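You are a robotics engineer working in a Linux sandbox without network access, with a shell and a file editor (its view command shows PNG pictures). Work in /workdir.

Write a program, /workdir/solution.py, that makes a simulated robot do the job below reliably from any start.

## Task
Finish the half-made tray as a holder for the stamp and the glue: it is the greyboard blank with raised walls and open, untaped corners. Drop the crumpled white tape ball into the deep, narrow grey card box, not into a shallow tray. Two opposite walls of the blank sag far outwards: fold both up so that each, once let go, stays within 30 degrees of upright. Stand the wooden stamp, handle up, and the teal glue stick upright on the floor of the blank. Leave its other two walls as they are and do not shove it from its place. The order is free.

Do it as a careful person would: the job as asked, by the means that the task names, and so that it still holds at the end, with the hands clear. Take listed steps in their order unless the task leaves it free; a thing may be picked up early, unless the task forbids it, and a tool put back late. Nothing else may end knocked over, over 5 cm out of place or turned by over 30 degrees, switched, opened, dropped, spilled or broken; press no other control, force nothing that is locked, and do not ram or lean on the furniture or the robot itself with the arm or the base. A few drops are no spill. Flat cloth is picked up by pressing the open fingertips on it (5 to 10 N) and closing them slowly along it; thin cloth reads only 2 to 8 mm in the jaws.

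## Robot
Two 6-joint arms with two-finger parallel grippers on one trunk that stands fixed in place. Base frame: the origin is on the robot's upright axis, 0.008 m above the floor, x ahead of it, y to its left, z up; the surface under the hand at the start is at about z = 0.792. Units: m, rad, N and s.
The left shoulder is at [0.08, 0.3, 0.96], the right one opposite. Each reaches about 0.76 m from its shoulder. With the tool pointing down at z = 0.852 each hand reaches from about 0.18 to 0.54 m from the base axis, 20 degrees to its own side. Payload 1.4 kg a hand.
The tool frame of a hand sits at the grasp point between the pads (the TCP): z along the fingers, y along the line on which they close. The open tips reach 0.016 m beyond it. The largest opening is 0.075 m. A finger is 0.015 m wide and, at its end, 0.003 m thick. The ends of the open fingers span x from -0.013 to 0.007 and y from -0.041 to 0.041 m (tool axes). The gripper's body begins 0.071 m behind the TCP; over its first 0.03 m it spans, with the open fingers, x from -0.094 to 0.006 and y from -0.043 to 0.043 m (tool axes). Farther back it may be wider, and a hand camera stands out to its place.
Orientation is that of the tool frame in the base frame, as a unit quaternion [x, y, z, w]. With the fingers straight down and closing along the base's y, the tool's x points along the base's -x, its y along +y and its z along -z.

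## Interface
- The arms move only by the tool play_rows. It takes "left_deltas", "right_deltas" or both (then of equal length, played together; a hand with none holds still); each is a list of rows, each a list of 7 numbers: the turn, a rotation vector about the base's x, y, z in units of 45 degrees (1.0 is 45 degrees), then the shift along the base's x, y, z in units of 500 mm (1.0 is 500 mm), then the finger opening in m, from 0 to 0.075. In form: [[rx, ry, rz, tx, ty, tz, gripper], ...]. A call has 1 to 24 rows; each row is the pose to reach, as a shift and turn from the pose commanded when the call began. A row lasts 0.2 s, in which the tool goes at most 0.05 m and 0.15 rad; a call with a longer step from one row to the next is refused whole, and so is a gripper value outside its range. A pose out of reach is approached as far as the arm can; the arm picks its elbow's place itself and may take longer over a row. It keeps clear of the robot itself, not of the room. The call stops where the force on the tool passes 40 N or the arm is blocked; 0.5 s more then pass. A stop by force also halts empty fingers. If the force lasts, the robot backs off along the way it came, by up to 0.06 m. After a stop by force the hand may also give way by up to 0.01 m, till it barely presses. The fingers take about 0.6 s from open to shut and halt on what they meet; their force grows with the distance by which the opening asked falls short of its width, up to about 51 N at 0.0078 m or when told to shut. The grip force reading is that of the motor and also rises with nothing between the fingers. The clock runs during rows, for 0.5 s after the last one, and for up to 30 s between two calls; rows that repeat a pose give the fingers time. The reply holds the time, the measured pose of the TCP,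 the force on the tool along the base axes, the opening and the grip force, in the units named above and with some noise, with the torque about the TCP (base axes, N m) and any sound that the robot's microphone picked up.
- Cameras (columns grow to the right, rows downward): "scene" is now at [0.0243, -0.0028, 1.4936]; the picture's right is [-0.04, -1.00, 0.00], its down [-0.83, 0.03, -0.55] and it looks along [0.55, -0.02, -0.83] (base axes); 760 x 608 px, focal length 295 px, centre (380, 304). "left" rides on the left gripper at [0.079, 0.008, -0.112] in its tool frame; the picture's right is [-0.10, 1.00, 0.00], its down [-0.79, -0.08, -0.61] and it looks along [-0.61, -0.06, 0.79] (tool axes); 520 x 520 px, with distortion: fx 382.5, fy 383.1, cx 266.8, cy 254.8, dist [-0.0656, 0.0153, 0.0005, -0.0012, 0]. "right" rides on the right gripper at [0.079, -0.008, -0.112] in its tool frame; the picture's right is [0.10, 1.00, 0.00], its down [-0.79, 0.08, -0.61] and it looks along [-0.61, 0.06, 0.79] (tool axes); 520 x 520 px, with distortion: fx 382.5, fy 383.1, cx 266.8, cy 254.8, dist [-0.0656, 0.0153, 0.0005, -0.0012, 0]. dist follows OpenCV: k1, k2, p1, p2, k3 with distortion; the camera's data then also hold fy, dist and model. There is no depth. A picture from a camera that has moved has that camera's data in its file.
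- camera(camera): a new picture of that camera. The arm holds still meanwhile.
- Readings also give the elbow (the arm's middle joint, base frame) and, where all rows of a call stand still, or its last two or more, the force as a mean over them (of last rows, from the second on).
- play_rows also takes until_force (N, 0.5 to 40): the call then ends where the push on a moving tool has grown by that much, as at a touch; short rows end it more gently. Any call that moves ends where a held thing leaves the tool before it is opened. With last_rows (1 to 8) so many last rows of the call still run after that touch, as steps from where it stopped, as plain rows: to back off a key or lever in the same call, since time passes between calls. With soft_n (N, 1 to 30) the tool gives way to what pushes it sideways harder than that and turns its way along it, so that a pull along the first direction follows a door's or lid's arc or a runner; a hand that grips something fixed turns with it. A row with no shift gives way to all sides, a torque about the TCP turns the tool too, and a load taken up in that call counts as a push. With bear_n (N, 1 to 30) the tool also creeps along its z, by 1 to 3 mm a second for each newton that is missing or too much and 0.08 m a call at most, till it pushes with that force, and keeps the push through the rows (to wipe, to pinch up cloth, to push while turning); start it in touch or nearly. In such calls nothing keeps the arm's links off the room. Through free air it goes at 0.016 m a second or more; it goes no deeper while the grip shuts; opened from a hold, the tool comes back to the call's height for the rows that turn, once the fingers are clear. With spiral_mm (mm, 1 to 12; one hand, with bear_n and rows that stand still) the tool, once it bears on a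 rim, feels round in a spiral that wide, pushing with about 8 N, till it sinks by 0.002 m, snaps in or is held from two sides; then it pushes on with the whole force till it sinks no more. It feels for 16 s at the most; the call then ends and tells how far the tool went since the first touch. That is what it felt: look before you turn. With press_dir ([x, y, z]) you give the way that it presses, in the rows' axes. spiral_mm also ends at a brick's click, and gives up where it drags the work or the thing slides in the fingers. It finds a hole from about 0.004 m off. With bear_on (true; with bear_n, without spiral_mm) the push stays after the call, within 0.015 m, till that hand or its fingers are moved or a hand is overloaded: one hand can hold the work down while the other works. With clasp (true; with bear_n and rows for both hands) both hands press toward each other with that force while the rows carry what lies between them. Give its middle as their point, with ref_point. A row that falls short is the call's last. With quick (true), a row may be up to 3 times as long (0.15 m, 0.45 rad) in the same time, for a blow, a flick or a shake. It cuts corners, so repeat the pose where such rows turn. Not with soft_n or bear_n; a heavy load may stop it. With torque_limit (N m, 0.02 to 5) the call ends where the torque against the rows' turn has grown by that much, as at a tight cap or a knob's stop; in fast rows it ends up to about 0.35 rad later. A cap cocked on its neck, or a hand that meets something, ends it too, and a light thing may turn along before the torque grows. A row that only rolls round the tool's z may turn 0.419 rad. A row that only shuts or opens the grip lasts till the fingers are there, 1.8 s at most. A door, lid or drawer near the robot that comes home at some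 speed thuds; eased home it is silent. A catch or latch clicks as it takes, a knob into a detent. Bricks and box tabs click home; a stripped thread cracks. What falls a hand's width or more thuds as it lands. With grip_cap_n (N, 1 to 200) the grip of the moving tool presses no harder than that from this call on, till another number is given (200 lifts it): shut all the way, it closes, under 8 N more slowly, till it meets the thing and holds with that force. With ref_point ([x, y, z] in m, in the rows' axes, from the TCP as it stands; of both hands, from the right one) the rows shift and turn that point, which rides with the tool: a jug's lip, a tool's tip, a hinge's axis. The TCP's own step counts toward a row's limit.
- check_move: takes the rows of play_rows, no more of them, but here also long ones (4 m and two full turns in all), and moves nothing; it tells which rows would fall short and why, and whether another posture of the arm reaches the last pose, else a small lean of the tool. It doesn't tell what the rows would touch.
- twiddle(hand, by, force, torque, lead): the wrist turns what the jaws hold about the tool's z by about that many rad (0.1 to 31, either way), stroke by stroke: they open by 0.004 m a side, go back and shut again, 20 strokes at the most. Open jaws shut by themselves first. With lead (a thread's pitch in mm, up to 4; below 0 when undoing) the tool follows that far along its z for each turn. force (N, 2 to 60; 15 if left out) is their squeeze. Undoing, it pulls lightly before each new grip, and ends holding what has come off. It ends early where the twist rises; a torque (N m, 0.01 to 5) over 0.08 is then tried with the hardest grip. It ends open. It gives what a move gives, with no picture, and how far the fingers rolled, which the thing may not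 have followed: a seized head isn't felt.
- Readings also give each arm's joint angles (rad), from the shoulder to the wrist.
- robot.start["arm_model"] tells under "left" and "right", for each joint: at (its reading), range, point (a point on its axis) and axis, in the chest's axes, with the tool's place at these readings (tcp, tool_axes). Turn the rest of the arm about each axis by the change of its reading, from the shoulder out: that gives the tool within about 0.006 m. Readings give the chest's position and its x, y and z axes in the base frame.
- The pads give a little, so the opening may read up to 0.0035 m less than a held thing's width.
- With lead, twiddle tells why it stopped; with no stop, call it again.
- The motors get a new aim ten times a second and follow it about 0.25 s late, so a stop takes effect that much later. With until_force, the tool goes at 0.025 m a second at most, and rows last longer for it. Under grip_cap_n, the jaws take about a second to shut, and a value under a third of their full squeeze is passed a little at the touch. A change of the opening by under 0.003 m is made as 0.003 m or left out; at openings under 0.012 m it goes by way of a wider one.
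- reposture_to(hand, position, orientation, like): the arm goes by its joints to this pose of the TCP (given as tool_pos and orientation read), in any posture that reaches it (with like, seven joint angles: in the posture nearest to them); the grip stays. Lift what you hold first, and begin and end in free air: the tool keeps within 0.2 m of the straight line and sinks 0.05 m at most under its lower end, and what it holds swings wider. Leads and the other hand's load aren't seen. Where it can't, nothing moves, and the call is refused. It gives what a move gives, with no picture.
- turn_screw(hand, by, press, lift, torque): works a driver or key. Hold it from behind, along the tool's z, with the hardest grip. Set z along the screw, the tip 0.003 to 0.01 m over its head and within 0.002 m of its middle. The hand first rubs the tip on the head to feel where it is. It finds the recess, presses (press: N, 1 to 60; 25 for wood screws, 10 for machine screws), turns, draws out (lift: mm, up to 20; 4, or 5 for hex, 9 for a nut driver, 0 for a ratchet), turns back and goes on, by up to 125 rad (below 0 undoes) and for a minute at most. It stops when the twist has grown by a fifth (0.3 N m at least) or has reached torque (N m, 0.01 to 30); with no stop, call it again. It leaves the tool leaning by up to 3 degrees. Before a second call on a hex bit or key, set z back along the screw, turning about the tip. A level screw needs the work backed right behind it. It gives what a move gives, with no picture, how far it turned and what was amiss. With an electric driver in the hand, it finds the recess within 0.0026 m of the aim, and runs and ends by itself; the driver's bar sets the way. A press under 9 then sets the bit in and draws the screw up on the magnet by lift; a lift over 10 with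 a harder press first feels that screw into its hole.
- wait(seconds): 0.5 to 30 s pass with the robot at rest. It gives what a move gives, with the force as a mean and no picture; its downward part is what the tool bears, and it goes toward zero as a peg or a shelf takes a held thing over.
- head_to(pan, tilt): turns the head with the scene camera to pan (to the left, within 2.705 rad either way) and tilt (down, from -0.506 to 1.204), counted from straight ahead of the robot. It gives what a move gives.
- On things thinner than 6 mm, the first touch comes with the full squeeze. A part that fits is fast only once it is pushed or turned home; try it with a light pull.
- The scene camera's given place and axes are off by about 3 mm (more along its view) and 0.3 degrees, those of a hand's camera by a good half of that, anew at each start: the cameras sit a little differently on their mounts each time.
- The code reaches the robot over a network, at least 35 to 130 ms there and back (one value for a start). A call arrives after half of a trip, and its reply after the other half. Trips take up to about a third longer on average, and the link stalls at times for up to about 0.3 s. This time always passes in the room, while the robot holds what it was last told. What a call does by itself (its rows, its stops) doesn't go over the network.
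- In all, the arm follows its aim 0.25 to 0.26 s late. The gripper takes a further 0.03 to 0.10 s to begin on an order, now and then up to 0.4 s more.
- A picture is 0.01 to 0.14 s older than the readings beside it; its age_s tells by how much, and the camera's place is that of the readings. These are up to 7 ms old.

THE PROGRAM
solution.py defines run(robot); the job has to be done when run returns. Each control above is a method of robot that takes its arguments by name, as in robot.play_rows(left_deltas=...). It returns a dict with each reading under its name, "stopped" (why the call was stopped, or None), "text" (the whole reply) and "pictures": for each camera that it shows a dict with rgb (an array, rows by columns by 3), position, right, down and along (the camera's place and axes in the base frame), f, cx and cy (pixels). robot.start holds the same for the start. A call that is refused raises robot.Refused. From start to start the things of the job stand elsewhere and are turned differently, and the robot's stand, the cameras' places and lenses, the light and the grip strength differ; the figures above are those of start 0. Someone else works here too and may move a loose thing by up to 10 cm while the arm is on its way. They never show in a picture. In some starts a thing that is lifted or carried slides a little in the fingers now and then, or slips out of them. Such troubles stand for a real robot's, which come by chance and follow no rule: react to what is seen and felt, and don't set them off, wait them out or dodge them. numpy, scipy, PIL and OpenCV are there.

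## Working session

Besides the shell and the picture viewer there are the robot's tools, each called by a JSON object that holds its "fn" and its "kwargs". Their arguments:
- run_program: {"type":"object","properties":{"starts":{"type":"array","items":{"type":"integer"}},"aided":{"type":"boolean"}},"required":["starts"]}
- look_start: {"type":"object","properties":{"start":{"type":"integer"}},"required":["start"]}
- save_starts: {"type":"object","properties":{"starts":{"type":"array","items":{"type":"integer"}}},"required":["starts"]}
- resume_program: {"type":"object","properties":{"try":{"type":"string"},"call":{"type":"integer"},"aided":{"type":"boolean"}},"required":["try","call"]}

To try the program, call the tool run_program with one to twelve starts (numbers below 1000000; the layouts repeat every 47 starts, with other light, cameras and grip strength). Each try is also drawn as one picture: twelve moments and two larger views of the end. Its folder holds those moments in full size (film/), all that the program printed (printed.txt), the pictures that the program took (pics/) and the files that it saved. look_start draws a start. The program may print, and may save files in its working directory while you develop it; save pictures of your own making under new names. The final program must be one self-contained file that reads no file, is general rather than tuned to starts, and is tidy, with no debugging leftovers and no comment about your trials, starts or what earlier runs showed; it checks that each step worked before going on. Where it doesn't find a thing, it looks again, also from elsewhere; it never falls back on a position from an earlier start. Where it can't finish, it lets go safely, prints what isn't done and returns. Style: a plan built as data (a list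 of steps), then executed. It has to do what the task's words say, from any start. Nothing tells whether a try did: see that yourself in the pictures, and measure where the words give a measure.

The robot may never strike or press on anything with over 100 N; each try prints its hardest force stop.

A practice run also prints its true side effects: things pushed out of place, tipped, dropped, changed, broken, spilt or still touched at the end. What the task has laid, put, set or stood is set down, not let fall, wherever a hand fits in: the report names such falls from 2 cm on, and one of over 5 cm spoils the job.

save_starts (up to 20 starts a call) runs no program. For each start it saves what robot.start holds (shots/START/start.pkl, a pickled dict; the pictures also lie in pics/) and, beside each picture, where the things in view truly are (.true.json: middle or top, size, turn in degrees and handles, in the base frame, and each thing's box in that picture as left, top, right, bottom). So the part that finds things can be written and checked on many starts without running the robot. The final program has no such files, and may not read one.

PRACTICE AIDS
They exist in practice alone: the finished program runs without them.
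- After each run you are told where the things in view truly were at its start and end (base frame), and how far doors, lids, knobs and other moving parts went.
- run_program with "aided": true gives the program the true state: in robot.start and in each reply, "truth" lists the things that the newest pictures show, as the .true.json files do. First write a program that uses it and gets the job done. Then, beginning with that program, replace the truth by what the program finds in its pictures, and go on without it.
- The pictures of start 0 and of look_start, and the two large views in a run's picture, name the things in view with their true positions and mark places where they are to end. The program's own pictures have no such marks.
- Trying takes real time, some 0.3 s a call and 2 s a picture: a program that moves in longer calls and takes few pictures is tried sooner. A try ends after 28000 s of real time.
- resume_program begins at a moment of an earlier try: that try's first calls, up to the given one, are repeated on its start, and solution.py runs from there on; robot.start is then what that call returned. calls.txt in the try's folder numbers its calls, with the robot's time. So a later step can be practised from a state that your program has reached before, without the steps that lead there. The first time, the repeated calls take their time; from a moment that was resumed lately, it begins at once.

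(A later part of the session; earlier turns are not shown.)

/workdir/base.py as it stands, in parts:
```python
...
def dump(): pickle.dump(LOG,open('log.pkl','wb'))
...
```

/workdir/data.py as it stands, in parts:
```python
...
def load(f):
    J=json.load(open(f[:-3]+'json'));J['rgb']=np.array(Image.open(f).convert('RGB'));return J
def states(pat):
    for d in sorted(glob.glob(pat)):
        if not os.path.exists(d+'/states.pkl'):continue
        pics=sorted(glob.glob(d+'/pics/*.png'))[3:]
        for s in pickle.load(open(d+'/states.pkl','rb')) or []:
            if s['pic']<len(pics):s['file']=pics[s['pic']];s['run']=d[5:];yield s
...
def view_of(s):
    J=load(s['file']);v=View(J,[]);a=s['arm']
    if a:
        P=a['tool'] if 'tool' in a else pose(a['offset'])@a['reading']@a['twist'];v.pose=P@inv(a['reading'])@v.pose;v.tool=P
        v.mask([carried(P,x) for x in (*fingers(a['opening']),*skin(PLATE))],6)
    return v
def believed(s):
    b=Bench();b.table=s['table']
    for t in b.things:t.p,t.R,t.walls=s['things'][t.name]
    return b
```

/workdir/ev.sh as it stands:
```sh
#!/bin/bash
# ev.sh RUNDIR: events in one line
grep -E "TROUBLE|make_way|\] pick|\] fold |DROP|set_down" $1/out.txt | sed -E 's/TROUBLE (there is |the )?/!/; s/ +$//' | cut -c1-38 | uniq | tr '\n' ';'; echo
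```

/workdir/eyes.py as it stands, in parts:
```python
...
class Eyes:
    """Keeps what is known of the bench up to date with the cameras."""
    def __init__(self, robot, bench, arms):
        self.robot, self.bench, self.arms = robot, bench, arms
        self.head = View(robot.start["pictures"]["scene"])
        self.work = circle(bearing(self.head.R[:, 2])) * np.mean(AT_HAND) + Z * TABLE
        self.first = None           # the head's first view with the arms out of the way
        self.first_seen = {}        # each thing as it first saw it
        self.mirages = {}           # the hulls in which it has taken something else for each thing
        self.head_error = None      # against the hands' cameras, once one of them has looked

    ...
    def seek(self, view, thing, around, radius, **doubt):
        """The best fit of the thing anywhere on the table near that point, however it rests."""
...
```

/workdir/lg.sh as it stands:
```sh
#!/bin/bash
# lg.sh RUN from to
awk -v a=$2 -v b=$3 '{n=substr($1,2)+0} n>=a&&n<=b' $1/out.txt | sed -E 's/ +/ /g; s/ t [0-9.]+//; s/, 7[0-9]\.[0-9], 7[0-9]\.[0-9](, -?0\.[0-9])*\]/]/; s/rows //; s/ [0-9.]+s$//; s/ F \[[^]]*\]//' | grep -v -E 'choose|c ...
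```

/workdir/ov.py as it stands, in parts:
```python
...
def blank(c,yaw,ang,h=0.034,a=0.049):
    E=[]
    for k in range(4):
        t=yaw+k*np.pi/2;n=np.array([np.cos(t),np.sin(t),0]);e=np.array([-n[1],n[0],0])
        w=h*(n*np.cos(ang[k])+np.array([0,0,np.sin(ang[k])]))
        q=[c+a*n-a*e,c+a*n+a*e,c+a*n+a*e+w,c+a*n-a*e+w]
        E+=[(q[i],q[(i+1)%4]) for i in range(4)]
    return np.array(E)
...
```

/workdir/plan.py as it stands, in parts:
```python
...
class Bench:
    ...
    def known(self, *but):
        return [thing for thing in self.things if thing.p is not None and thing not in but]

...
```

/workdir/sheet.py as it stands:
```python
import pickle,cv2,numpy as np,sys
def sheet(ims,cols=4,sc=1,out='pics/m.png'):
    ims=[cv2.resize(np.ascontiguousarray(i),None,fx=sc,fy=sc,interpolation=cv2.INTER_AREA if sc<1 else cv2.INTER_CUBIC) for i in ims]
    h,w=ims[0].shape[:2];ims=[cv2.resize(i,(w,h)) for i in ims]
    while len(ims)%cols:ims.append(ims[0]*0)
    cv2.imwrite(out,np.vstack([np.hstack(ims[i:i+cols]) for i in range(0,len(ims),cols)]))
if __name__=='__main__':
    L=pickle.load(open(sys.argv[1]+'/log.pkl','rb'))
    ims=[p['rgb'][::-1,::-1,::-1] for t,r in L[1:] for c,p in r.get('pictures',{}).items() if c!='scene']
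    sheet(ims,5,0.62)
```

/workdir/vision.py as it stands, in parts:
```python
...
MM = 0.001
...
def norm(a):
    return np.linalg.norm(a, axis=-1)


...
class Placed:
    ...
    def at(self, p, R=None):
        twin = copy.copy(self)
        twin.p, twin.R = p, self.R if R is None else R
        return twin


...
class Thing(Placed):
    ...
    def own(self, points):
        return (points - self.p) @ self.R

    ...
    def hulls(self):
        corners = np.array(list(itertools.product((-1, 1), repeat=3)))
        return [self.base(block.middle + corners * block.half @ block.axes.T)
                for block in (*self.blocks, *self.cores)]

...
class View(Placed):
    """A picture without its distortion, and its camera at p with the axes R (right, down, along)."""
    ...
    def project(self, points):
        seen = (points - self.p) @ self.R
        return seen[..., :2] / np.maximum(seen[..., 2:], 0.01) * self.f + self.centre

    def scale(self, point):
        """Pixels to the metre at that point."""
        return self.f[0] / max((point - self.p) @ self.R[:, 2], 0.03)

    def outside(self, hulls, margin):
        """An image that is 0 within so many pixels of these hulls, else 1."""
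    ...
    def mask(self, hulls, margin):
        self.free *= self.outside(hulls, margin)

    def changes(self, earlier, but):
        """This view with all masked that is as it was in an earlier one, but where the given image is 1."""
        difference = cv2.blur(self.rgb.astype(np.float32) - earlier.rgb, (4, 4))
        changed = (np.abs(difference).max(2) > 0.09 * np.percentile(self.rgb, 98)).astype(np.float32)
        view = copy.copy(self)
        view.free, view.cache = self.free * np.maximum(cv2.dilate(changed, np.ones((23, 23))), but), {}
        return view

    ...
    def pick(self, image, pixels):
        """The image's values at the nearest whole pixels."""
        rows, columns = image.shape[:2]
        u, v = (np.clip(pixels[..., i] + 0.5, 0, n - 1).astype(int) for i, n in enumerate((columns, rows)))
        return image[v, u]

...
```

{"fn": "run_program", "kwargs": {"starts": [200023,200024,200025,200026], "aided": true}}

```text
start 200023: the program ran to its end; ended at 342 s after 181 calls; force stops 0; side effects: none; picture: runs/032_start200023/film.png
truly, at the start (base frame, m): crumpled tape ball middle [0.572, -0.09, 0.828], turned -95.0 degrees; deep card box middle [0.696, 0.104, 0.834], turned -95.0 degrees; blank wall middle [0.563, -0.153, 0.816], turned to 39.2 degrees (shut 0.0, open 90.0); blank wall middle [0.579, -0.028, 0.816], turned to 39.2 degrees (shut 0.0, open 90.0); lot stamp middle [0.672, -0.148, 0.841], turned 91.0 degrees; greyboard blank middle [0.571, -0.09, 0.805], turned -97.0 degrees; glue stick middle [0.567, 0.179, 0.852], turned -31.0 degrees; cream card strip middle [0.563, 0.369, 0.806], turned -95.0 degrees; cream card strip middle [0.569, 0.343, 0.804], turned -95.0 degrees; white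 card strip middle [0.488, 0.488, 0.804], turned -95.0 degrees; blank wall middle [0.517, -0.084, 0.822], turned to 73.1 degrees (shut 0.0, open 90.0); cream card strip middle [0.635, 0.386, 0.804], turned -95.0 degrees; grey card tray middle [0.531, 0.558, 0.822], turned 173.0 degrees; cream card strip middle [0.537, 0.562, 0.807], turned 156.0 degrees; blank wall middle [0.625, -0.097, 0.822], turned to 73.1 degrees (shut 0.0, open 90.0); tape dispenser middle [0.589, -0.539, 0.851], turned -95.0 degrees
truly, at the end (base frame, m): crumpled tape ball middle [0.702, 0.113, 0.828], turned -73.0 degrees; deep card box middle [0.696, 0.104, 0.834], turned -95.0 degrees; blank wall middle [0.564, -0.142, 0.822], turned to 75.9 degrees (shut 0.0, open 90.0); blank wall middle [0.577, -0.035, 0.822], turned to 74.9 degrees (shut 0.0, open 90.0); lot stamp middle [0.567, -0.112, 0.843], turned 163.0 degrees; greyboard blank middle [0.571, -0.089, 0.805], turned -97.0 degrees; glue stick middle [0.556, -0.064, 0.854], turned -56.0 degrees; tape roll middle [0.592, -0.507, 0.876], turned to -0.0 degrees (shut 0.0, open 360.0); tape strip end middle [0.585, -0.588, 0.887], turned -95.0 degrees; tape strip middle [0.582, -0.618, 0.887], turned -95.0 degrees; white card strip middle [0.488, 0.488, 0.804], turned -95.0 degrees; tape dispenser middle [0.589, -0.539, 0.851], turned -95.0 degrees; grey card tray middle [0.16, -0.699, 0.654], turned -104.0 degrees; grey card tray middle [0.531, 0.558, 0.822], turned 173.0 degrees; cream card strip middle [0.537, 0.562, 0.807], turned 156.0 degrees; grey card tray middle [0.146, -0.775, 0.689], turned -144.0 degrees
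truly, parts that move: blank wall turns from 0 (shut) to 90 (open) degrees: 39.2 at the start, 38.4 to 39.2 on the way, 38.4 at the end; blank wall turns from 0 (shut) to 90 (open) degrees: 39.2 at the start, 38.3 to 39.2 on the way, 38.3 at the end; blank wall turns from 0 (shut) to 90 (open) degrees: 73.1 at the start, 73.1 to 73.3 on the way, 73.3 at the end; blank wall turns from 0 (shut) to 90 (open) degrees: 73.1 at the start, 73.1 to 73.3 on the way, 73.3 at the end; tape roll turns from 0 (shut) to 360 (open) degrees: -0 at the start, -0 to -0 on the way, -0 at the end; blank wall turns from 0 (shut) to 90 (open) degrees: 0 at the start, 0 to 0 on the way, 0 at the end; blank wall turns from 0 (shut) to 90 (open) degrees: 0 at the start, 0 to 0 on the way, 0 at the end; blank wall turns from 0 (shut) to 90 (open) degrees: -0.1 at the start, -0.1 to -0.1 on the way, -0.1 at the end
Trouble: the ball is not in the fingers.
Trouble: the stamp is not in the fingers.
Trouble: the glue is not in the fingers.
Done: the tape ball is in the deep box
Done: the blank's right wall stays up
Done: the blank's left wall stays up
Done: the stamp stands in the blank
Done: the glue stick stands in the blank

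start 200024: the program ran to its end; ended at 311 s after 171 calls; force stops 0; side effects: none; picture: runs/032_start200024/film.png
truly, at the start (base frame, m): crumpled tape ball middle [0.641, 0.026, 0.831], turned -85.0 degrees; deep card box middle [0.662, 0.243, 0.837], turned 98.0 degrees; blank wall middle [0.643, -0.037, 0.819], turned to 39.2 degrees (shut 0.0, open 90.0); blank wall middle [0.636, 0.089, 0.819], turned to 39.2 degrees (shut 0.0, open 90.0); lot stamp middle [0.68, -0.155, 0.845], turned -66.0 degrees; greyboard blank middle [0.64, 0.026, 0.808], turned -87.0 degrees; glue stick middle [0.574, 0.109, 0.856], turned -151.0 degrees; cream card strip middle [0.561, 0.452, 0.808], turned -85.0 degrees; cream card strip middle [0.55, 0.476, 0.809], turned -85.0 degrees; white card strip middle [0.455, 0.58, 0.808], turned -85.0 degrees; cream card strip middle [0.619, 0.506, 0.808], turned -85.0 degrees; white card strip middle [0.574, 0.55, 0.808], turned -85.0 degrees; blank wall middle [0.585, 0.023, 0.825], turned to 73.1 degrees (shut 0.0, open 90.0); tape roll middle [0.734, -0.381, 0.879], turned to -0.0 degrees (shut 0.0, open 360.0); tape dispenser middle [0.736, -0.413, 0.854], turned -85.0 degrees; grey card tray middle [0.285, -0.575, 0.684], turned 17.0 degrees
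truly, at the end (base frame, m): crumpled tape ball middle [0.671, 0.247, 0.831], turned -104.0 degrees; deep card box middle [0.662, 0.243, 0.837], turned 98.0 degrees; blank wall middle [0.651, -0.027, 0.825], turned to 74.7 degrees (shut 0.0, open 90.0); blank wall middle [0.641, 0.08, 0.825], turned to 76.6 degrees (shut 0.0, open 90.0); lot stamp middle [0.646, -0.002, 0.846], turned 6.0 degrees; greyboard blank middle [0.646, 0.027, 0.808], turned -85.0 degrees; glue stick middle [0.624, 0.048, 0.857], turned 118.0 degrees; white card strip middle [0.455, 0.58, 0.808], turned -85.0 degrees; grey card tray middle [0.285, -0.575, 0.684], turned 17.0 degrees; grey card tray middle [0.156, -0.609, 0.663], turned 32.0 degrees; grey card tray middle [0.486, 0.657, 0.825], turned -177.0 degrees; grey card tray middle [0.221, -0.696, 0.672], turned -155.0 degrees; cream card strip middle [0.49, 0.662, 0.81], turned 166.0 degrees; grey card tray middle [0.211, -0.579, 0.622], turned -48.0 degrees; grey card tray middle [0.309, -0.626, 0.638], turned 51.0 degrees; grey card tray middle [0.343, -0.646, 0.658], turned -94.0 degrees
truly, parts that move: blank wall turns from 0 (shut) to 90 (open) degrees: 39.2 at the start, 38.2 to 39.2 on the way, 38.2 at the end; blank wall turns from 0 (shut) to 90 (open) degrees: 39.2 at the start, 38.2 to 39.2 on the way, 38.2 at the end; blank wall turns from 0 (shut) to 90 (open) degrees: 73.1 at the start, 73.1 to 73.2 on the way, 73.2 at the end; tape roll turns from 0 (shut) to 360 (open) degrees: -0 at the start, -0 to -0 on the way, -0 at the end; blank wall turns from 0 (shut) to 90 (open) degrees: 73.1 at the start, 73.1 to 73.2 on the way, 73.2 at the end; blank wall turns from 0 (shut) to 90 (open) degrees: 0 at the start,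 0 to 0 on the way, 0 at the end; blank wall turns from 0 (shut) to 90 (open) degrees: -0.1 at the start, -0.1 to -0.1 on the way, -0.1 at the end; blank wall turns from 0 (shut) to 90 (open) degrees: 0 at the start, 0 to 0 on the way, 0 at the end
Trouble: the ball is not in the fingers.
Trouble: the glue is not in the fingers.
Trouble: the stamp is not in the fingers.
Done: the tape ball is in the deep box
Done: the blank's right wall stays up
Done: the blank's left wall stays up
Done: the stamp stands in the blank
Done: the glue stick stands in the blank

start 200025: the program ran to its end; ended at 661 s after 298 calls; force stops 0; side effects: glue stick tipped; picture: runs/032_start200025/film.png
truly, at the start (base frame, m): crumpled tape ball middle [0.633, -0.109, 0.824], turned -95.0 degrees; deep card box middle [0.658, 0.095, 0.831], turned -38.0 degrees; blank wall middle [0.624, -0.171, 0.812], turned to 39.2 degrees (shut 0.0, open 90.0); blank wall middle [0.64, -0.047, 0.812], turned to 39.2 degrees (shut 0.0, open 90.0); lot stamp middle [0.72, -0.139, 0.838], turned -58.0 degrees; greyboard blank middle [0.632, -0.109, 0.801], turned -97.0 degrees; glue stick middle [0.694, -0.003, 0.849], turned 123.0 degrees; white card strip middle [0.551, 0.469, 0.801], turned -95.0 degrees; cream card strip middle [0.626, 0.35, 0.802], turned -95.0 degrees; cream card strip middle [0.633, 0.325, 0.801], turned -95.0 degrees; blank wall middle [0.578, -0.102, 0.818], turned to 73.1 degrees (shut 0.0, open 90.0); white card strip middle [0.663, 0.418, 0.802], turned -95.0 degrees; grey card tray middle [0.595, 0.539, 0.819], turned 173.0 degrees; cream card strip middle [0.699, 0.367, 0.801], turned -95.0 degrees; cream card strip middle [0.601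, 0.543, 0.803], turned 156.0 degrees; tape roll middle [0.651, -0.526, 0.873], turned to -0.0 degrees (shut 0.0, open 360.0)
truly, at the end (base frame, m): crumpled tape ball middle [0.628, -0.291, 0.823], turned -98.0 degrees; deep card box middle [0.658, 0.095, 0.831], turned -38.0 degrees; blank wall middle [0.625, -0.159, 0.819], turned to 76.2 degrees (shut 0.0, open 90.0); blank wall middle [0.639, -0.053, 0.819], turned to 78.3 degrees (shut 0.0, open 90.0); lot stamp middle [0.627, -0.124, 0.84], turned -178.0 degrees; greyboard blank middle [0.632, -0.106, 0.801], turned -98.0 degrees; glue stick middle [0.718, -0.012, 0.813], turned 123.0 degrees; grey card tray middle [0.175, -0.636, 0.677], turned 7.0 degrees; white card strip middle [0.551, 0.469, 0.801], turned -95.0 degrees; grey card tray middle [-0.019, -0.565, 0.667], turned -140.0 degrees; grey card tray middle [0.042, -0.646, 0.657], turned 22.0 degrees; grey card tray middle [0.219, -0.716, 0.651], turned -104.0 degrees; grey card tray middle [0.188, -0.69, 0.632], turned 41.0 degrees; grey card tray middle [0.089, -0.743, 0.665], turned -165.0 degrees; grey card tray middle [0.101, -0.626, 0.615], turned -59.0 degrees; grey card tray middle [0.595, 0.539, 0.819], turned 173.0 degrees
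truly, parts that move: blank wall turns from 0 (shut) to 90 (open) degrees: 39.2 at the start, 39.1 to 39.2 on the way, 39.1 at the end; blank wall turns from 0 (shut) to 90 (open) degrees: 39.2 at the start, 39 to 39.2 on the way, 39 at the end; blank wall turns from 0 (shut) to 90 (open) degrees: 73.1 at the start, 73.1 to 73.5 on the way, 73.5 at the end; tape roll turns from 0 (shut) to 360 (open) degrees: -0 at the start, -0 to -0 on the way, -0 at the end; blank wall turns from 0 (shut) to 90 (open) degrees: 73.1 at the start, 73.1 to 73.2 on the way, 73.2 at the end; blank wall turns from 0 (shut) to 90 (open) degrees: 0 at the start, 0 to 0 on the way, 0 at the end; blank wall turns from 0 (shut) to 90 (open) degrees: -0.1 at the start, -0.1 to -0.1 on the way, -0.1 at the end; blank wall turns from 0 (shut) to 90 (open) degrees: 0 at the start, 0 to 0 on the way, 0 at the end
Trouble: the ball is not in the fingers.
Trouble: the ball is not where it was.
Trouble: the ball is not where it was.
Trouble: the ball is nowhere to be seen.
Trouble: a pose is out of the right arm's reach.
Trouble: the glue is not in the fingers.
Trouble: nothing can be moved to make way at the glue.
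Trouble: nothing can be moved to make way at the glue.
Trouble: nothing can be moved to make way at the glue.
Trouble: the ball is nowhere to be seen.
Trouble: the ball is nowhere to be seen.
Trouble: the ball is nowhere to be seen.
Trouble: the ball is nowhere to be seen.
Trouble: nothing can be moved to make way at the glue.
Trouble: nothing can be moved to make way at the glue.
Trouble: nothing can be moved to make way at the glue.
Trouble: nothing can be moved to make way at the glue.
NOT done: the tape ball is in the deep box
Done: the blank's right wall stays up
Done: the blank's left wall stays up
Done: the stamp stands in the blank
NOT done: the glue stick stands in the blank

start 200026: the program ran to its end; ended at 402 s after 207 calls; force stops 0; side effects: none; picture: runs/032_start200026/film.png
truly, at the start (base frame, m): crumpled tape ball middle [0.605, -0.076, 0.834], turned -87.0 degrees; deep card box middle [0.702, 0.132, 0.84], turned -87.0 degrees; blank wall middle [0.605, -0.139, 0.822], turned to 39.2 degrees (shut 0.0, open 90.0); blank wall middle [0.604, -0.014, 0.822], turned to 39.2 degrees (shut 0.0, open 90.0); lot stamp middle [0.59, -0.264, 0.847], turned -124.0 degrees; greyboard blank middle [0.604, -0.077, 0.811], turned -89.0 degrees; glue stick middle [0.598, 0.107, 0.858], turned 155.0 degrees; cream card strip middle [0.535, 0.377, 0.812], turned -87.0 degrees; cream card strip middle [0.545, 0.353, 0.81], turned -87.0 degrees; white card strip middle [0.445, 0.485, 0.81], turned -87.0 degrees; white card strip middle [0.562, 0.45, 0.811], turned -87.0 degrees; blank wall middle [0.55, -0.077, 0.827], turned to 73.1 degrees (shut 0.0, open 90.0); grey card tray middle [0.479, 0.56, 0.828], turned -179.0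 degrees; cream card strip middle [0.484, 0.565, 0.812], turned 164.0 degrees; tape roll middle [0.68, -0.487, 0.882], turned to -0.0 degrees (shut 0.0, open 360.0); blank wall middle [0.659, -0.076, 0.827], turned to 73.1 degrees (shut 0.0, open 90.0)
truly, at the end (base frame, m): crumpled tape ball middle [0.717, 0.135, 0.834], turned -46.0 degrees; deep card box middle [0.717, 0.138, 0.84], turned -81.0 degrees; blank wall middle [0.603, -0.128, 0.828], turned to 75.2 degrees (shut 0.0, open 90.0); blank wall middle [0.604, -0.02, 0.828], turned to 76.4 degrees (shut 0.0, open 90.0); lot stamp middle [0.602, -0.092, 0.849], turned -173.0 degrees; greyboard blank middle [0.603, -0.074, 0.811], turned -91.0 degrees; glue stick middle [0.581, -0.052, 0.86], turned 120.0 degrees; white card strip middle [0.445, 0.485, 0.81], turned -87.0 degrees; grey card tray middle [0.479, 0.56, 0.828], turned -179.0 degrees; cream card strip middle [0.484, 0.565, 0.812], turned 164.0 degrees; grey card tray middle [0.224, -0.661, 0.686], turned 15.0 degrees; grey card tray middle [0.022, -0.618, 0.676], turned -133.0 degrees; grey card tray middle [0.093, -0.69, 0.666], turned 30.0 degrees; cream card strip middle [0.535, 0.377, 0.812], turned -87.0 degrees; white card strip middle [0.562, 0.45, 0.811], turned -87.0 degrees; cream card strip middle [0.545, 0.353, 0.81], turned -87.0 degrees
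truly, parts that move: blank wall turns from 0 (shut) to 90 (open) degrees: 39.2 at the start, 39 to 39.2 on the way, 39 at the end; blank wall turns from 0 (shut) to 90 (open) degrees: 39.2 at the start, 39 to 39.2 on the way, 39 at the end; blank wall turns from 0 (shut) to 90 (open) degrees: 73.1 at the start, 73.1 to 73.2 on the way, 73.2 at the end; tape roll turns from 0 (shut) to 360 (open) degrees: -0 at the start, -0 to -0 on the way, -0 at the end; blank wall turns from 0 (shut) to 90 (open) degrees: 73.1 at the start, 73.1 to 73.7 on the way, 73.7 at the end; blank wall turns from 0 (shut) to 90 (open) degrees: 0 at the start, 0 to 0.1 on the way, 0.1 at the end; blank wall turns from 0 (shut) to 90 (open) degrees: 0 at the start, 0 to 0 on the way, 0 at the end; blank wall turns from 0 (shut) to 90 (open) degrees: -0.1 at the start, -0.1 to -0.1 on the way, -0.1 at the end
Trouble: a pose is out of the left arm's reach.
Trouble: the stamp is not in the fingers.
Trouble: the glue is not in the fingers.
Trouble: the glue is not in the fingers.
Done: the tape ball is in the deep box
Done: the blank's right wall stays up
Done: the blank's left wall stays up
Done: the stamp stands in the blank
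Done: the glue stick stands in the blank
```

```bash
cd /workdir && ./ev.sh runs/032_start200025 | cut -c1-1100; ./ev.sh runs/032_start200026; ./lg.sh runs/032_start200026 8 34 160 | grep -v -E "find (stamp|glue)"; echo;  ./lg.sh runs/032_start200025 19 42 160 | grep -v -E "find (stamp|glue|box)|\] (left|right) "
```

```text
[5] pick ball;[17] DROP ball;[24] !ball is not where it was;[26] !ball is not where it was;[28] !ball is not where it was;[30] !ball is not where it was;[32] !ball is not where it was;[34] !ball is not where it was;[41] !ball is not where it was;[41] pick ball;[41] !no way to move the ball;[45] !ball is not where it was;[51] !ball is not where it was;[53] !ball is not where it was;[56] !ball is not where it was;[59] !ball is not where it was;[61] !ball is not where it was;[66] !ball is not where it was;[66] pick ball;[66] !no way to move the ball;[70] !ball is not where it was;[78] !ball is not where it was;[82] !ball is not where it was;[85] !ball is not where it was;[88] !ball is not where it was;[90] fold 3;[111] fold 1;[130] pick stamp;[140] DROP stamp;[141] set_down right;[153] pick stamp;[164] set_down right  blank;[177] pick glue;[187] DROP glue;[196] pick glue;[196] !no way to move the glue;[198] !no way to move the glue;[198] make_way  glue;[198] pick glue;[198] !no way to move the glue;[200] !no way to move the glue;[200] !nothing can be moved to make wa;[202] pick glue;[20
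[5] pick ball;[16] DROP ball;[17] set_down left;[28] pick ball;[38] set_down left  box;[51] fold 3;[73] fold 1;[94] pick stamp;[102] DROP stamp;[107] pick stamp;[116] set_down right  blank;[130] pick glue;[138] DROP glue;[143] pick glue;[147] !no way to move the glue;[147] make_way  glue;[147] pick glue;[156] set_down left;[170] pick glue;[180] !glue is not in the fingers;[184] pick glue;[194] set_down left  blank;
[8] left 2 [494.8 -9.5 985.4] open 0.0749 0.0 true [605. -76. 834.] y-87 t0 
[8] look left ball
[9] find blank x1 0.70 at [608.3 -77.7 826.2] moved [-0.4 0.5 0. ] lean 0 [72.9 38.6 72.7 38. ] err [ 4.3 -0.7 -1.6] tilt 0
[9] find ball x1 0.59 at [607.7 -77.4 831.4] moved [-2.9 0.3 0. ] lean 0 err [ 2.7 -1.4 -2.6] tilt 0
[9] arm [ 0.7 -1.5 -1.6] [-0.2 -0.4 0.6] table 809.4
[10] left 6 [564.5 -53.8 869.1] open 0.0749 0.0 true [605. -76. 834.] y-87 t0 
[10] look left ball
[11] find blank x1 0.78 at [609. -78.3 826.2] moved [ 0.7 -0.6 0. ] lean 0 [72.9 38.6 72.7 38. ] err [ 5. -1.3 -1.6] tilt 0
[11] find ball x1 0.34 at [607.2 -75.2 831.4] moved [-0.4 2.2 0. ] lean 0 err [ 2.2 0.8 -2.6] tilt 0
[11] arm [ 0.1 -0.8 -2.1] [-0.5 -0.3 0.6] table 809.4
[12] left 4 [605.6 -75.1 834.6] open 0.0749 0.0 true [605. -76. 834.] y-87 t0 
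[13] left 1 [605.5 -77.3 834.9] open 0.0749 0.0 true [605. -76. 834.] y-87 t0 
[14] left 1 [606.3 -76.3 832.7] open 0.0749 0.0 true [605. -76. 834.] y-87 t0 
[15] left 2 [605.5 -75.8 830.9] open 0.043 7.4 true [606. -76. 834.] y-87 t0 
[16] left 4 [604.5 -75.3 876.2] open 0.0382 8.4 true [605. -76. 879.] y-87 t1 
[16] DROP ball
[17] left 2 [604.9 -75.4 876.2] open 0.0701 0.1 true [606. -75. 834.] y-87 t0 
[17] clear left
[17] set_down left 
[18] left 4 [605.3 -76.4 882.9] open 0.0701 0.0 true [606. -75. 834.] y-87 t0 
[18] look left
[19] arm [ 0.1 -0.8 -2.1] [-0.5 -0.3 0.6] table 809.4
[20] left 2 [603.4 -75.4 855.8] open 0.0701 0.1 true [606. -75. 834.] y-87 t0 
[20] look left
[21] find blank x1 0.60 at [607.5 -79.5 826.2] moved [-1.5 -1.2 0. ] lean 0 [72.9 38.6 72.7 38. ] err [ 3.5 -2.5 -1.6] tilt 0
[21] arm [ 0.6 -1.5 -2.4] [-0.2 -0.4 0.7] table 809.4
[22] left 1 [605.3 -74.9 850. ] open 0.0701 0.0 true [606. -75. 834.] y-87 t0 
[23] left 3 [604.3 -76.1 831. ] open 0.0701 0.1 true [606. -75. 834.] y-87 t0 
[23] look left
[24] find blank x1 0.63 at [607.2 -80.1 826.2] moved [-0.3 -0.6 0. ] lean 0 [72.9 38.6 72.7 38. ] err [ 3.2 -3.1 -1.6] tilt 0
[24] arm [ 0.9 -1.9 -1.9] [-0.1 -0.4 0.7] table 809.4
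[25] left 2 [603.6 -76.2 828.1] open 0.0643 0.1 true [606. -75. 834.] y-87 t0 
[26] left 4 [562.8 -53.7 865.6] open 0.0643 0.0 true [604. -75. 834.] y-88 t0 
[27] left 21 [232.7 491.2 992.8] open 0.0643 0.1 true [604. -75. 834.] y-88 t0 
[27] survey
[28] find blank x1 0.68 at [606.5 -78.6 826.2] moved [-0.7 1.5 0. ] lean 0 [72.9 38.6 72.7 38. ] err [ 4.5 -2.6 -1.6] tilt 0
[28] find box x1 0.59 at [706.1 130.1 839.4] moved [-0.8 -0.3 0. ] lean 0 err [ 4.1 -1.9 -0.6] tilt 0
[28] find ball x1 0.61 at [609.2 -76.4 831.4] moved [1.6 1.1 0. ] lean 0 err [ 5.2 -1.4 -2.6] tilt 0
[28] pick ball 
[29] left 17 [493.4 -11.9 997.5] open 0.0732 0.1 true [604. -75. 834.] y-88 t0 
[29] look left ball
[30] find blank x1 0.74 at [605.6 -76.4 826.2] moved [-1. 2.2 0. ] lean 0 [72.9 38.6 72.7 38. ] err [ 3.6 -0.4 -1.6] tilt 0
[30] find ball x1 0.55 at [606.3 -75.2 831.4] moved [-2.9 1.2 0. ] lean 0 err [ 2.3 -0.2 -2.6] tilt 0
[30] arm [ 0.6 -1.3 -1.1] [-0.2 -0.3 0.6] table 809.4
[31] left 7 [560.7 -51.3 866.9] open 0.0732 0.0 true [604. -75. 834.] y-88 t0 
[31] look left ball
[32] find blank x1 0.77 at [606.2 -78. 826.2] moved [ 0.6 -1.6 0. ] lean 0 [72.9 38.6 72.7 38. ] err [ 4.2 -2. -1.6] tilt 0
[32] find ball x1 0.30 at [615.2 -80.2 831.4] moved [ 8.9 -5.1 0. ] lean 0 err [11.2 -5.2 -2.6] tilt 0
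[32] arm [ 0.1 -0.6 -2. ] [-0.4 -0.3 0.6] table 809.4
[33] left 4 [604.9 -73.5 834.5] open 0.0732 0.0 true [604. -75. 834.] y-88 t0 
[34] left 1 [603.8 -76. 833.1] open 0.0732 0.2 true [604. -75. 834.] y-88 t0 

[20] clear right
[21] survey
[22] find blank x1 0.61 at [ 633.9 -108.4 819.4] moved [ 0.7 -0.5 0. ] lean 0 [72.8 38. 72.4 38.9] err [1.9 0.6 1.6] tilt 0
[22] find ball x1 0.22 at [ 627.5 -290.5 824.6] moved [-7. -1.5 0. ] lean 0 err [-0.5 0.5 1.6] tilt 0
[22] find ball x29 0.21 at [ 616.1 -285.6 824.6] moved [386.9 273.5 0. ] lean 0 err [-11.9 5.4 1.6] tilt 0
[23] look right ball
[24] find ball x1 0.24 at [ 612.5 -296.6 824.6] moved [-22. -7.6 0. ] lean 0 err [-15.5 -5.6 1.6] tilt 0
[24] find ball x37 0.32 at [ 625.8 -292.4 824.6] moved [107.9 35.4 0. ] lean 0 err [-2.2 -1.4 1.6] tilt 0
[24] TROUBLE the ball is not where it was
[25] look right ball
[26] find blank x1 0.69 at [ 633.3 -107.1 819.4] moved [-0.6 1.3 0. ] lean 0 [72.8 38. 72.4 38.9] err [1.3 1.9 1.6] tilt 0
[26] find ball x1 0.03 at [ 632.5 -128.3 824.6] moved [-2. 0.7 0. ] lean 0 err [ 4.5 162.7 1.6] tilt 0
[26] find ball x37 0.18 at [ 604.5 -100.7 824.6] moved [87. 67.2 0. ] lean 0 err [-23.5 190.3 1.6] tilt 0
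[26] TROUBLE the ball is not where it was
[27] look right ball
[28] find ball x1 0.08 at [ 662.9 -430.8 824.6] moved [28.4 18.2 0. ] lean 0 err [ 34.9 -139.8 1.6] tilt 0
[28] find ball x37 0.10 at [ 640.3 -325.1 824.6] moved [121.1 162.3 0. ] lean 0 err [ 12.3 -34.1 1.6] tilt 0
[28] TROUBLE the ball is not where it was
[29] look right ball
[30] find ball x1 0.16 at [ 775.5 -267.1 824.6] moved [-8.9 21.9 0. ] lean 0 err [147.5 23.9 1.6] tilt 0
[30] find ball x17 0.16 at [ 775.7 -266.8 824.6] moved [88. 70.5 0. ] lean 0 err [147.7 24.2 1.6] tilt 0
[30] TROUBLE the ball is not where it was
[31] look right ball
[32] find ball x1 0.00 at [ 754.4 -145.6 824.6] moved [-30. -16.6 0. ] lean 0 err [126.4 145.4 1.6] tilt 0
[32] find ball x21 0.36 at [708.8 -93.6 824.6] moved [19.7 83. 0. ] lean 0 err [ 80.8 197.4 1.6] tilt 0
[32] TROUBLE the ball is not where it was
[33] look right ball
[34] find ball x1 0.02 at [ 775.6 -450.2 824.6] moved [-8.8 -1.3 0. ] lean 0 err [ 147.6 -159.2 1.6] tilt 0
[34] find ball x11 0.10 at [ 755.9 -525.5 824.6] moved [ 67.8 -28.4 0. ] lean 0 err [ 127.9 -234.5 1.6] tilt 0
[34] TROUBLE the ball is not where it was
[36] measure left
[37] find blank x3 0.67 at [ 638.1 -108.7 819.4] moved [ 4.8 -1.6 0. ] lean 0 [72.8 38. 72.4 38.9] err [6.1 0.3 1.6] tilt 0
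[37] find blank x3 0.68 at [ 638.3 -108.5 819.4] moved [ 5. -1.4 0. ] lean 0 [72.8 38. 72.4 38.9] err [6.3 0.5 1.6] tilt 0
[37] find blank x3 0.34 at [ 624.3 -102.9 819.4] moved [-8.9 4.2 0. ] lean 0 [72.8 38. 72.4 38.9] err [-7.7 6.1 1.6] tilt 0
[37] find blank x3 0.68 at [ 637.4 -106.5 819.4] moved [4.1 0.6 0. ] lean 0 [72.8 38. 72.4 38.9] err [5.4 2.5 1.6] tilt 0
[37] arm [ 7. -2.4 -0.7] [ 2.2 -1.7 -1.9] table 802.6
[38] look left ball
[39] find blank x1 0.73 at [ 635.4 -104.8 819.4] moved [-1.9 1.7 0. ] lean 0 [72.8 38. 72.4 38.9] err [3.4 4.2 1.6] tilt 0
[39] find ball x1 0.07 at [637.4 25.7 824.6] moved [ 3. -5.4 0. ] lean 0 err [ 9.4 316.7 1.6] tilt 0
[39] find ball x37 0.42 at [776.5 117.4 824.6] moved [256.4 124.5 0. ] lean 0 err [148.5 408.4 1.6] tilt 0
[39] arm [ 6.3 -2.4 -1.2] [ 2. -1.6 -1.8] table 802.6
[40] look left ball
[41] find ball x1 0.05 at [786.2 113. 824.6] moved [ 9.7 -4.3 0. ] lean 0 err [158.2 404. 1.6] tilt 0
[41] find ball x21 0.36 at [819.6 223.6 824.6] moved [138.3 153.8 0. ] lean 0 err [191.6 514.6 1.6] tilt 0
[41] TROUBLE the ball is not where it was
[41] pick ball 
[41] TROUBLE there is no way to move the ball
[42] measure left
```

```bash
cd /workdir && python3 show.py runs/032_start200025 22 24 39 41; ./lg.sh runs/032_start200026 36 50 170 | grep -v -E "find (stamp|glue)"; grep MOVED runs/032_start200026/out.txt | grep box; cat t_ball.py | head -50
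```

```text
[36] left 3 [601.5 -75.9 874.4] open 0.0384 9.7 true [605. -77. 878.] y-86 t1 
[37] left 19 [ 584.2 212.4 1005.3] open 0.0382 9.5 true [ 588. 210. 1013.] y-66 t9 
[37] look left box
[38] find box x1 0.69 at [706.5 133.2 839.4] moved [0.5 3.1 0. ] lean 0 err [ 4.5 1.2 -0.6] tilt 0
[38] arm [-1.2 0.2 -0.8] [-0.8 -0.1 0.4] table 809.4
[38] set_down left box
[39] left 9 [705. 132.8 936.7] open 0.0382 9.4 true [708. 133. 945.] y-64 t6 
[39] look left box
[40] find box x1 0.45 at [707.5 130.6 839.4] moved [ 1. -2.5 0. ] lean 0 err [ 5.5 -1.4 -0.6] tilt 0
[40] arm [-1.2 -0.1 -1.6] [-0.8 -0.2 0.6] table 809.4
[41] left 2 [704.4 130.9 912.5] open 0.0382 9.4 true [707. 132. 920.] y-64 t6 
[41] look left box
[42] find box x1 0.71 at [707.3 130. 839.4] moved [-0.2 -0.7 0. ] lean 0 err [ 5.3 -2. -0.6] tilt 0
[42] arm [-1.5 -0. -1.9] [-0.9 -0.2 0.6] table 809.4
[43] left 1 [704.3 130.4 902.5] open 0.0382 9.2 true [707. 132. 910.] y-64 t5 
[44] left 3 [704.5 129.7 882.8] open 0.0382 9.1 true [707. 131. 890.] y-63 t5 
[44] look left
[45] find box x1 0.60 at [705.3 129.5 839.4] moved [-2. -0.5 0. ] lean 0 err [ 3.3 -2.5 -0.6] tilt 0
[45] arm [-1. 0.5 -1.8] [-0.8 -0. 0.4] table 809.4
[46] MOVED crumpled tape ball [ -2. -2. -56.] yaw 12.0 tilt 0
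[46] left 2 [704.7 129.8 882.8] open 0.0643 0.0 true [705. 129. 834.] y-51 t0 
[47] left 4 [655.7 136.3 916.8] open 0.0643 0.0 true [705. 129. 834.] y-51 t0 
[48] left 4 [606.7 165.1 977.2] open 0.0742 0.0 true [705. 129. 834.] y-51 t0 
[48] look left box
[49] find box x1 0.64 at [706.3 130.9 839.4] moved [1. 1.4 0. ] lean 0 err [ 4.3 -1.1 -0.6] tilt 0
[49] arm [-1.6 1. -1.6] [-1. 0.1 0.3] table 809.4
[49] clear left
[50] left 14 [231.9 490.4 994.8] open 0.0742 0.2 true [705. 129. 834.] y-51 t0 
[50] survey
[152] MOVED deep card box [10.  5.  0.] yaw 4.0 tilt 0
from t_hand import *
ims=[]
for run in sys.argv[1:]:
    for c,pic,v,p,R,q,T in views(run):
        th=T['blank']
        if norm(th.p-v.p)>0.34 or v.pick(v.free,v.trace(th)[1]).mean()<0.8:continue
        like,th2,v2=v.fit(*v.search([th],0.04,3*MM)[0],doubts(th,3*DEG,0.012,spin=0,slide=0),p)
        b=T['ball'];g=b.at(b.p+[0.007,-0.005,0])
        l,b2,_=v2.fit(*v2.search([g],0.03,3*MM)[0],doubts(b))
        print(c,f'{v2.likeness(b)[0]:.2f} {l:.2f}',(b2.p-b.p)/MM,end=' | ')
        im=draw(pic,[(b,v2,(0,0,255)),(b2,v2,(0,255,0))]);u=v2.project(b.middle);s=v2.scale(b.middle)*.045
        ims.append(cv2.resize(cv2.getRectSubPix(im,(int(2*s),)*2,tuple(u)),(220,220),interpolation=cv2.INTER_CUBIC)[::-1,::-1])
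sheet(ims[:21],7)
```

View /workdir/pics/m.png

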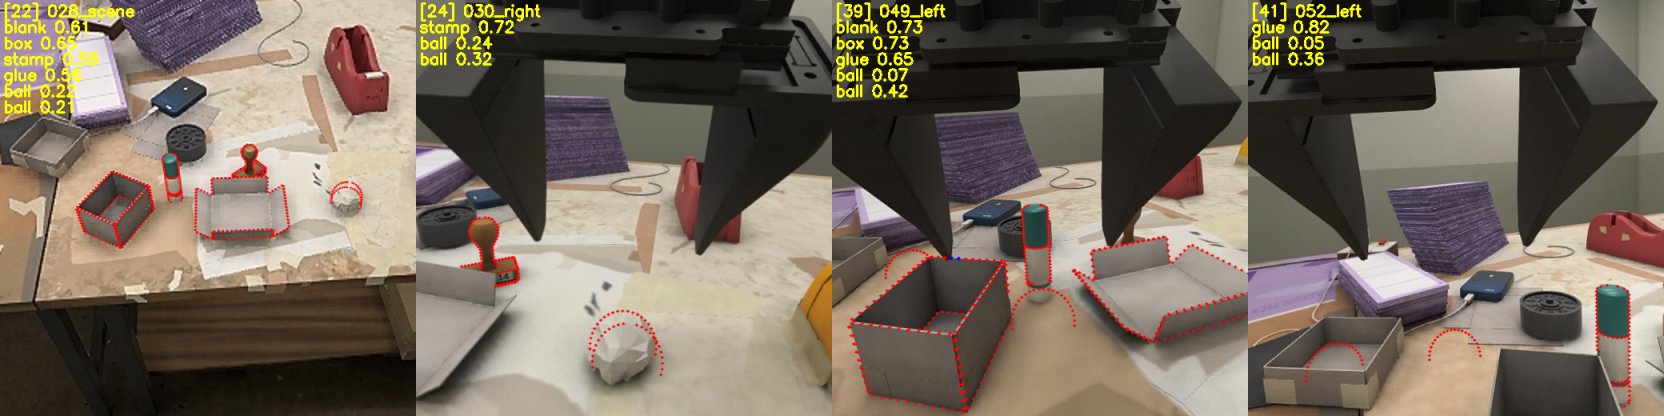

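```bash
cd /workdir && cat > t_bs.py <<'E'
# collect views in which the ball's true place is known
from data import *
import collections
out=[];C=collections.Counter()
for s in states('runs/0[1-3]*'):
    try:
        T=s['truth']
        if not T.get('ball') or not T.get('blank') or not T.get('box'):continue
        a=s['arm']
        if a and (a['held'] or 'tool' not in a):continue
        if s['things']['blank'][0] is None:continue
        c=np.array(T['ball']['centre']);z=T['blank']['centre'][2]
        if abs(c[2]-z-.023)>.008:continue
        where='box' if norm(c[:2]-T['box']['centre'][:2])<.04 else 'blank' if norm(c[:2]-T['blank']['centre'][:2])<.04 else 'table'
        if a and s['targets']!=['ball']:continue
        k=(where,'hand' if a else 'head',bool(s['kw'].get('close')));C[k]+=1;s['kind']=k;out.append(s)
    except KeyError as e:pass
print(C);pickle.dump(out,open('bs.pkl','wb'))
print(sorted({s['run'] for s in out if s['kind'][0]=='table'}))
E
python3 t_bs.py
```

```text
Counter({('box', 'head', False): 325, ('table', 'hand', False): 45, ('blank', 'head', False): 41, ('table', 'head', False): 28, ('blank', 'hand', False): 15, ('blank', 'hand', True): 15, ('table', 'hand', True): 5})
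['020_start4', '021_start46', '030_start200019', '030_start200020', '030_start200021', '032_start200024', '032_start200025']
```

```bash
cd /workdir && sed -i "s/ or 'tool' not in a/ or not ('tool' in a or 'twist' in a)/" t_bs.py && python3 t_bs.py && cat > t_bs2.py <<'E'
from data import *
from sheet import sheet
S=[s for s in pickle.load(open('bs.pkl','rb')) if s['kind'][0]=='table'];ims=[];seen=set()
for s in S:
    v=view_of(s);B=believed(s);b=B.ball;c=np.array(s['truth']['ball']['centre']);off=B.blank.p-np.array(s['truth']['blank']['centre'])
    b.p=c+off-Z*.022;b.R=np.eye(3);u=v.project(b.middle)
    k=(s['run'],s['kind'],(v.p*20).round().tobytes())
    if not (30<u[0]<v.rgb.shape[1]-30 and 30<u[1]<v.rgb.shape[0]-30) or k in seen or not v.pick(v.free,u):continue
    seen.add(k);r=v.scale(b.middle)*.04
    im=cv2.resize(cv2.getRectSubPix(v.rgb[...,::-1].copy(),(int(2*r),)*2,tuple(u)),(150,150),interpolation=cv2.INTER_CUBIC);ims.append(im[::-1,::-1] if s['arm'] else im)
print(len(ims));sheet(ims[:32],8)
E
python3 t_bs2.py
```

```text
Counter({('box', 'head', False): 325, ('blank', 'hand', False): 70, ('blank', 'hand', True): 52, ('table', 'hand', False): 47, ('blank', 'head', False): 41, ('table', 'head', False): 28, ('table', 'hand', True): 7})
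['020_start4', '021_start46', '030_start200019', '030_start200020', '030_start200021', '032_start200024', '032_start200025']
24
```

View /workdir/pics/m.png

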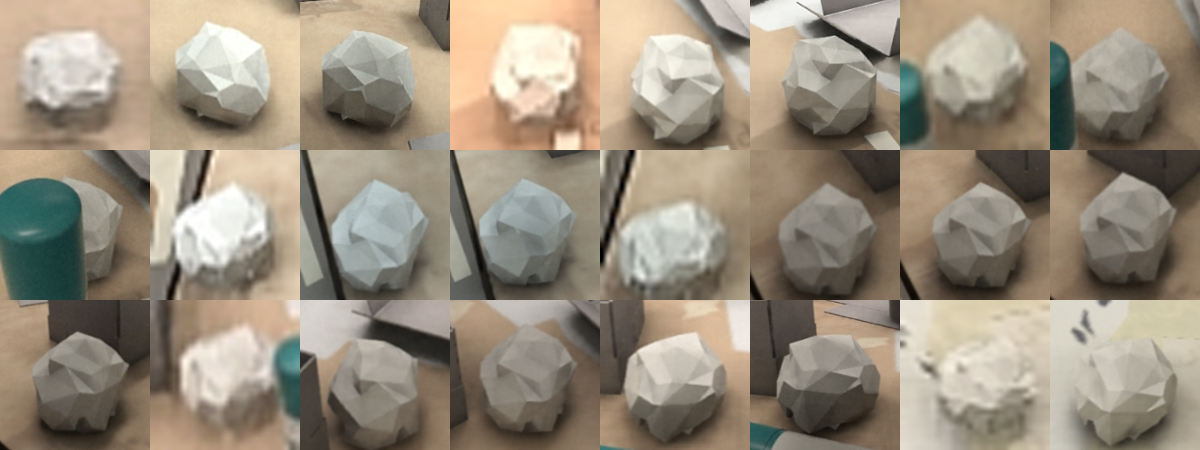

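```bash
cd /workdir && cat > t_bs3.py <<'E'
from data import *
first={};F=[]
for s in states(sys.argv[1]):
    if s['what']!='survey':continue
    v=View(load(s['file']))
    if s['run'] not in first:first={s['run']:v};continue
    B=believed(s);v.p=v.p-s['head_error'];v.others=B.known();E=Eyes.__new__(Eyes);E.bench=B
    v.mask(B.box.hulls(),3)
    w=v.changes(first[s['run']],1-v.outside(B.ball.at(B.blank.p).hulls(),12))
    l,t=E.seek(w,B.ball,B.blank.p,.35);F.append(l)
    if l>.17:print(s['run'],s['call'],round(l,2),B.blank.own(t.p)/MM)
print(np.percentile(F,[50,75,90,100]))
E
OMP_NUM_THREADS=1 python3 t_bs3.py 'runs/029*'
```

```text
029_start200003 52 0.19 [-107.17  -65.59    0.  ]
029_start200010 31 0.25 [-29.61  26.94   0.  ]
029_start200010 50 0.19 [-110.24  -63.41    0.  ]
029_start200010 71 0.25 [30.58 84.87  0.  ]
029_start200010 95 0.21 [-112.35  -60.84    0.  ]
029_start200010 117 0.32 [38.35 84.39  0.  ]
029_start200013 54 0.21 [217.94  83.89   0.  ]
029_start200013 75 0.22 [39.   84.67  0.  ]
029_start200013 97 0.23 [-110.9   -67.71    0.  ]
029_start200013 119 0.25 [-107.66  -62.01    0.  ]
029_start200014 52 0.19 [-111.95  -68.41    0.  ]
029_start200014 74 0.21 [ 74.54 -49.71   0.  ]
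029_start200014 96 0.2 [-111.05  -69.23    0.  ]
029_start200014 120 0.18 [-26.11 -92.88   0.  ]
029_start200015 52 0.22 [-99.43 -59.53   0.  ]
029_start200015 73 0.35 [-142.03   86.99    0.  ]
029_start200015 93 0.3 [-141.67   87.89    0.  ]
029_start200015 116 0.3 [-135.88   90.52    0.  ]
029_start200015 139 0.28 [-144.85   87.42    0.  ]
029_start200016 53 0.19 [-47.84 -72.87   0.  ]
029_start200016 73 0.27 [56.12 75.63  0.  ]
029_start200016 95 0.31 [ -93.27 -148.39    0.  ]
029_start200016 117 0.31 [ -93.38 -146.36    0.  ]
029_start200017 52 0.29 [229.64  87.01   0.  ]
029_start200017 72 0.25 [232.21  86.07   0.  ]
029_start200017 96 0.3 [236.11  81.99   0.  ]
029_start200017 122 0.27 [229.23  89.72   0.  ]
029_start200018 106 0.24 [-110.65  -28.6     0.  ]
029_start200018 151 0.22 [-112.39  -35.46    0.  ]
029_start200033 52 0.18 [-106.89  -64.91    0.  ]
029_start200033 73 0.28 [234.67  84.08   0.  ]
029_start200033 97 0.35 [ -90.28 -148.77    0.  ]
029_start200033 119 0.34 [ -92.15 -146.33    0.  ]
029_start200038 54 0.29 [-109.47  -71.28    0.  ]
029_start200038 74 0.26 [-109.75  -65.55    0.  ]
029_start200038 98 0.43 [-31.05  19.95   0.  ]
029_start200038 120 0.29 [ -89.44 -143.83    0.  ]
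[0.22 0.28 0.31 0.43]
```

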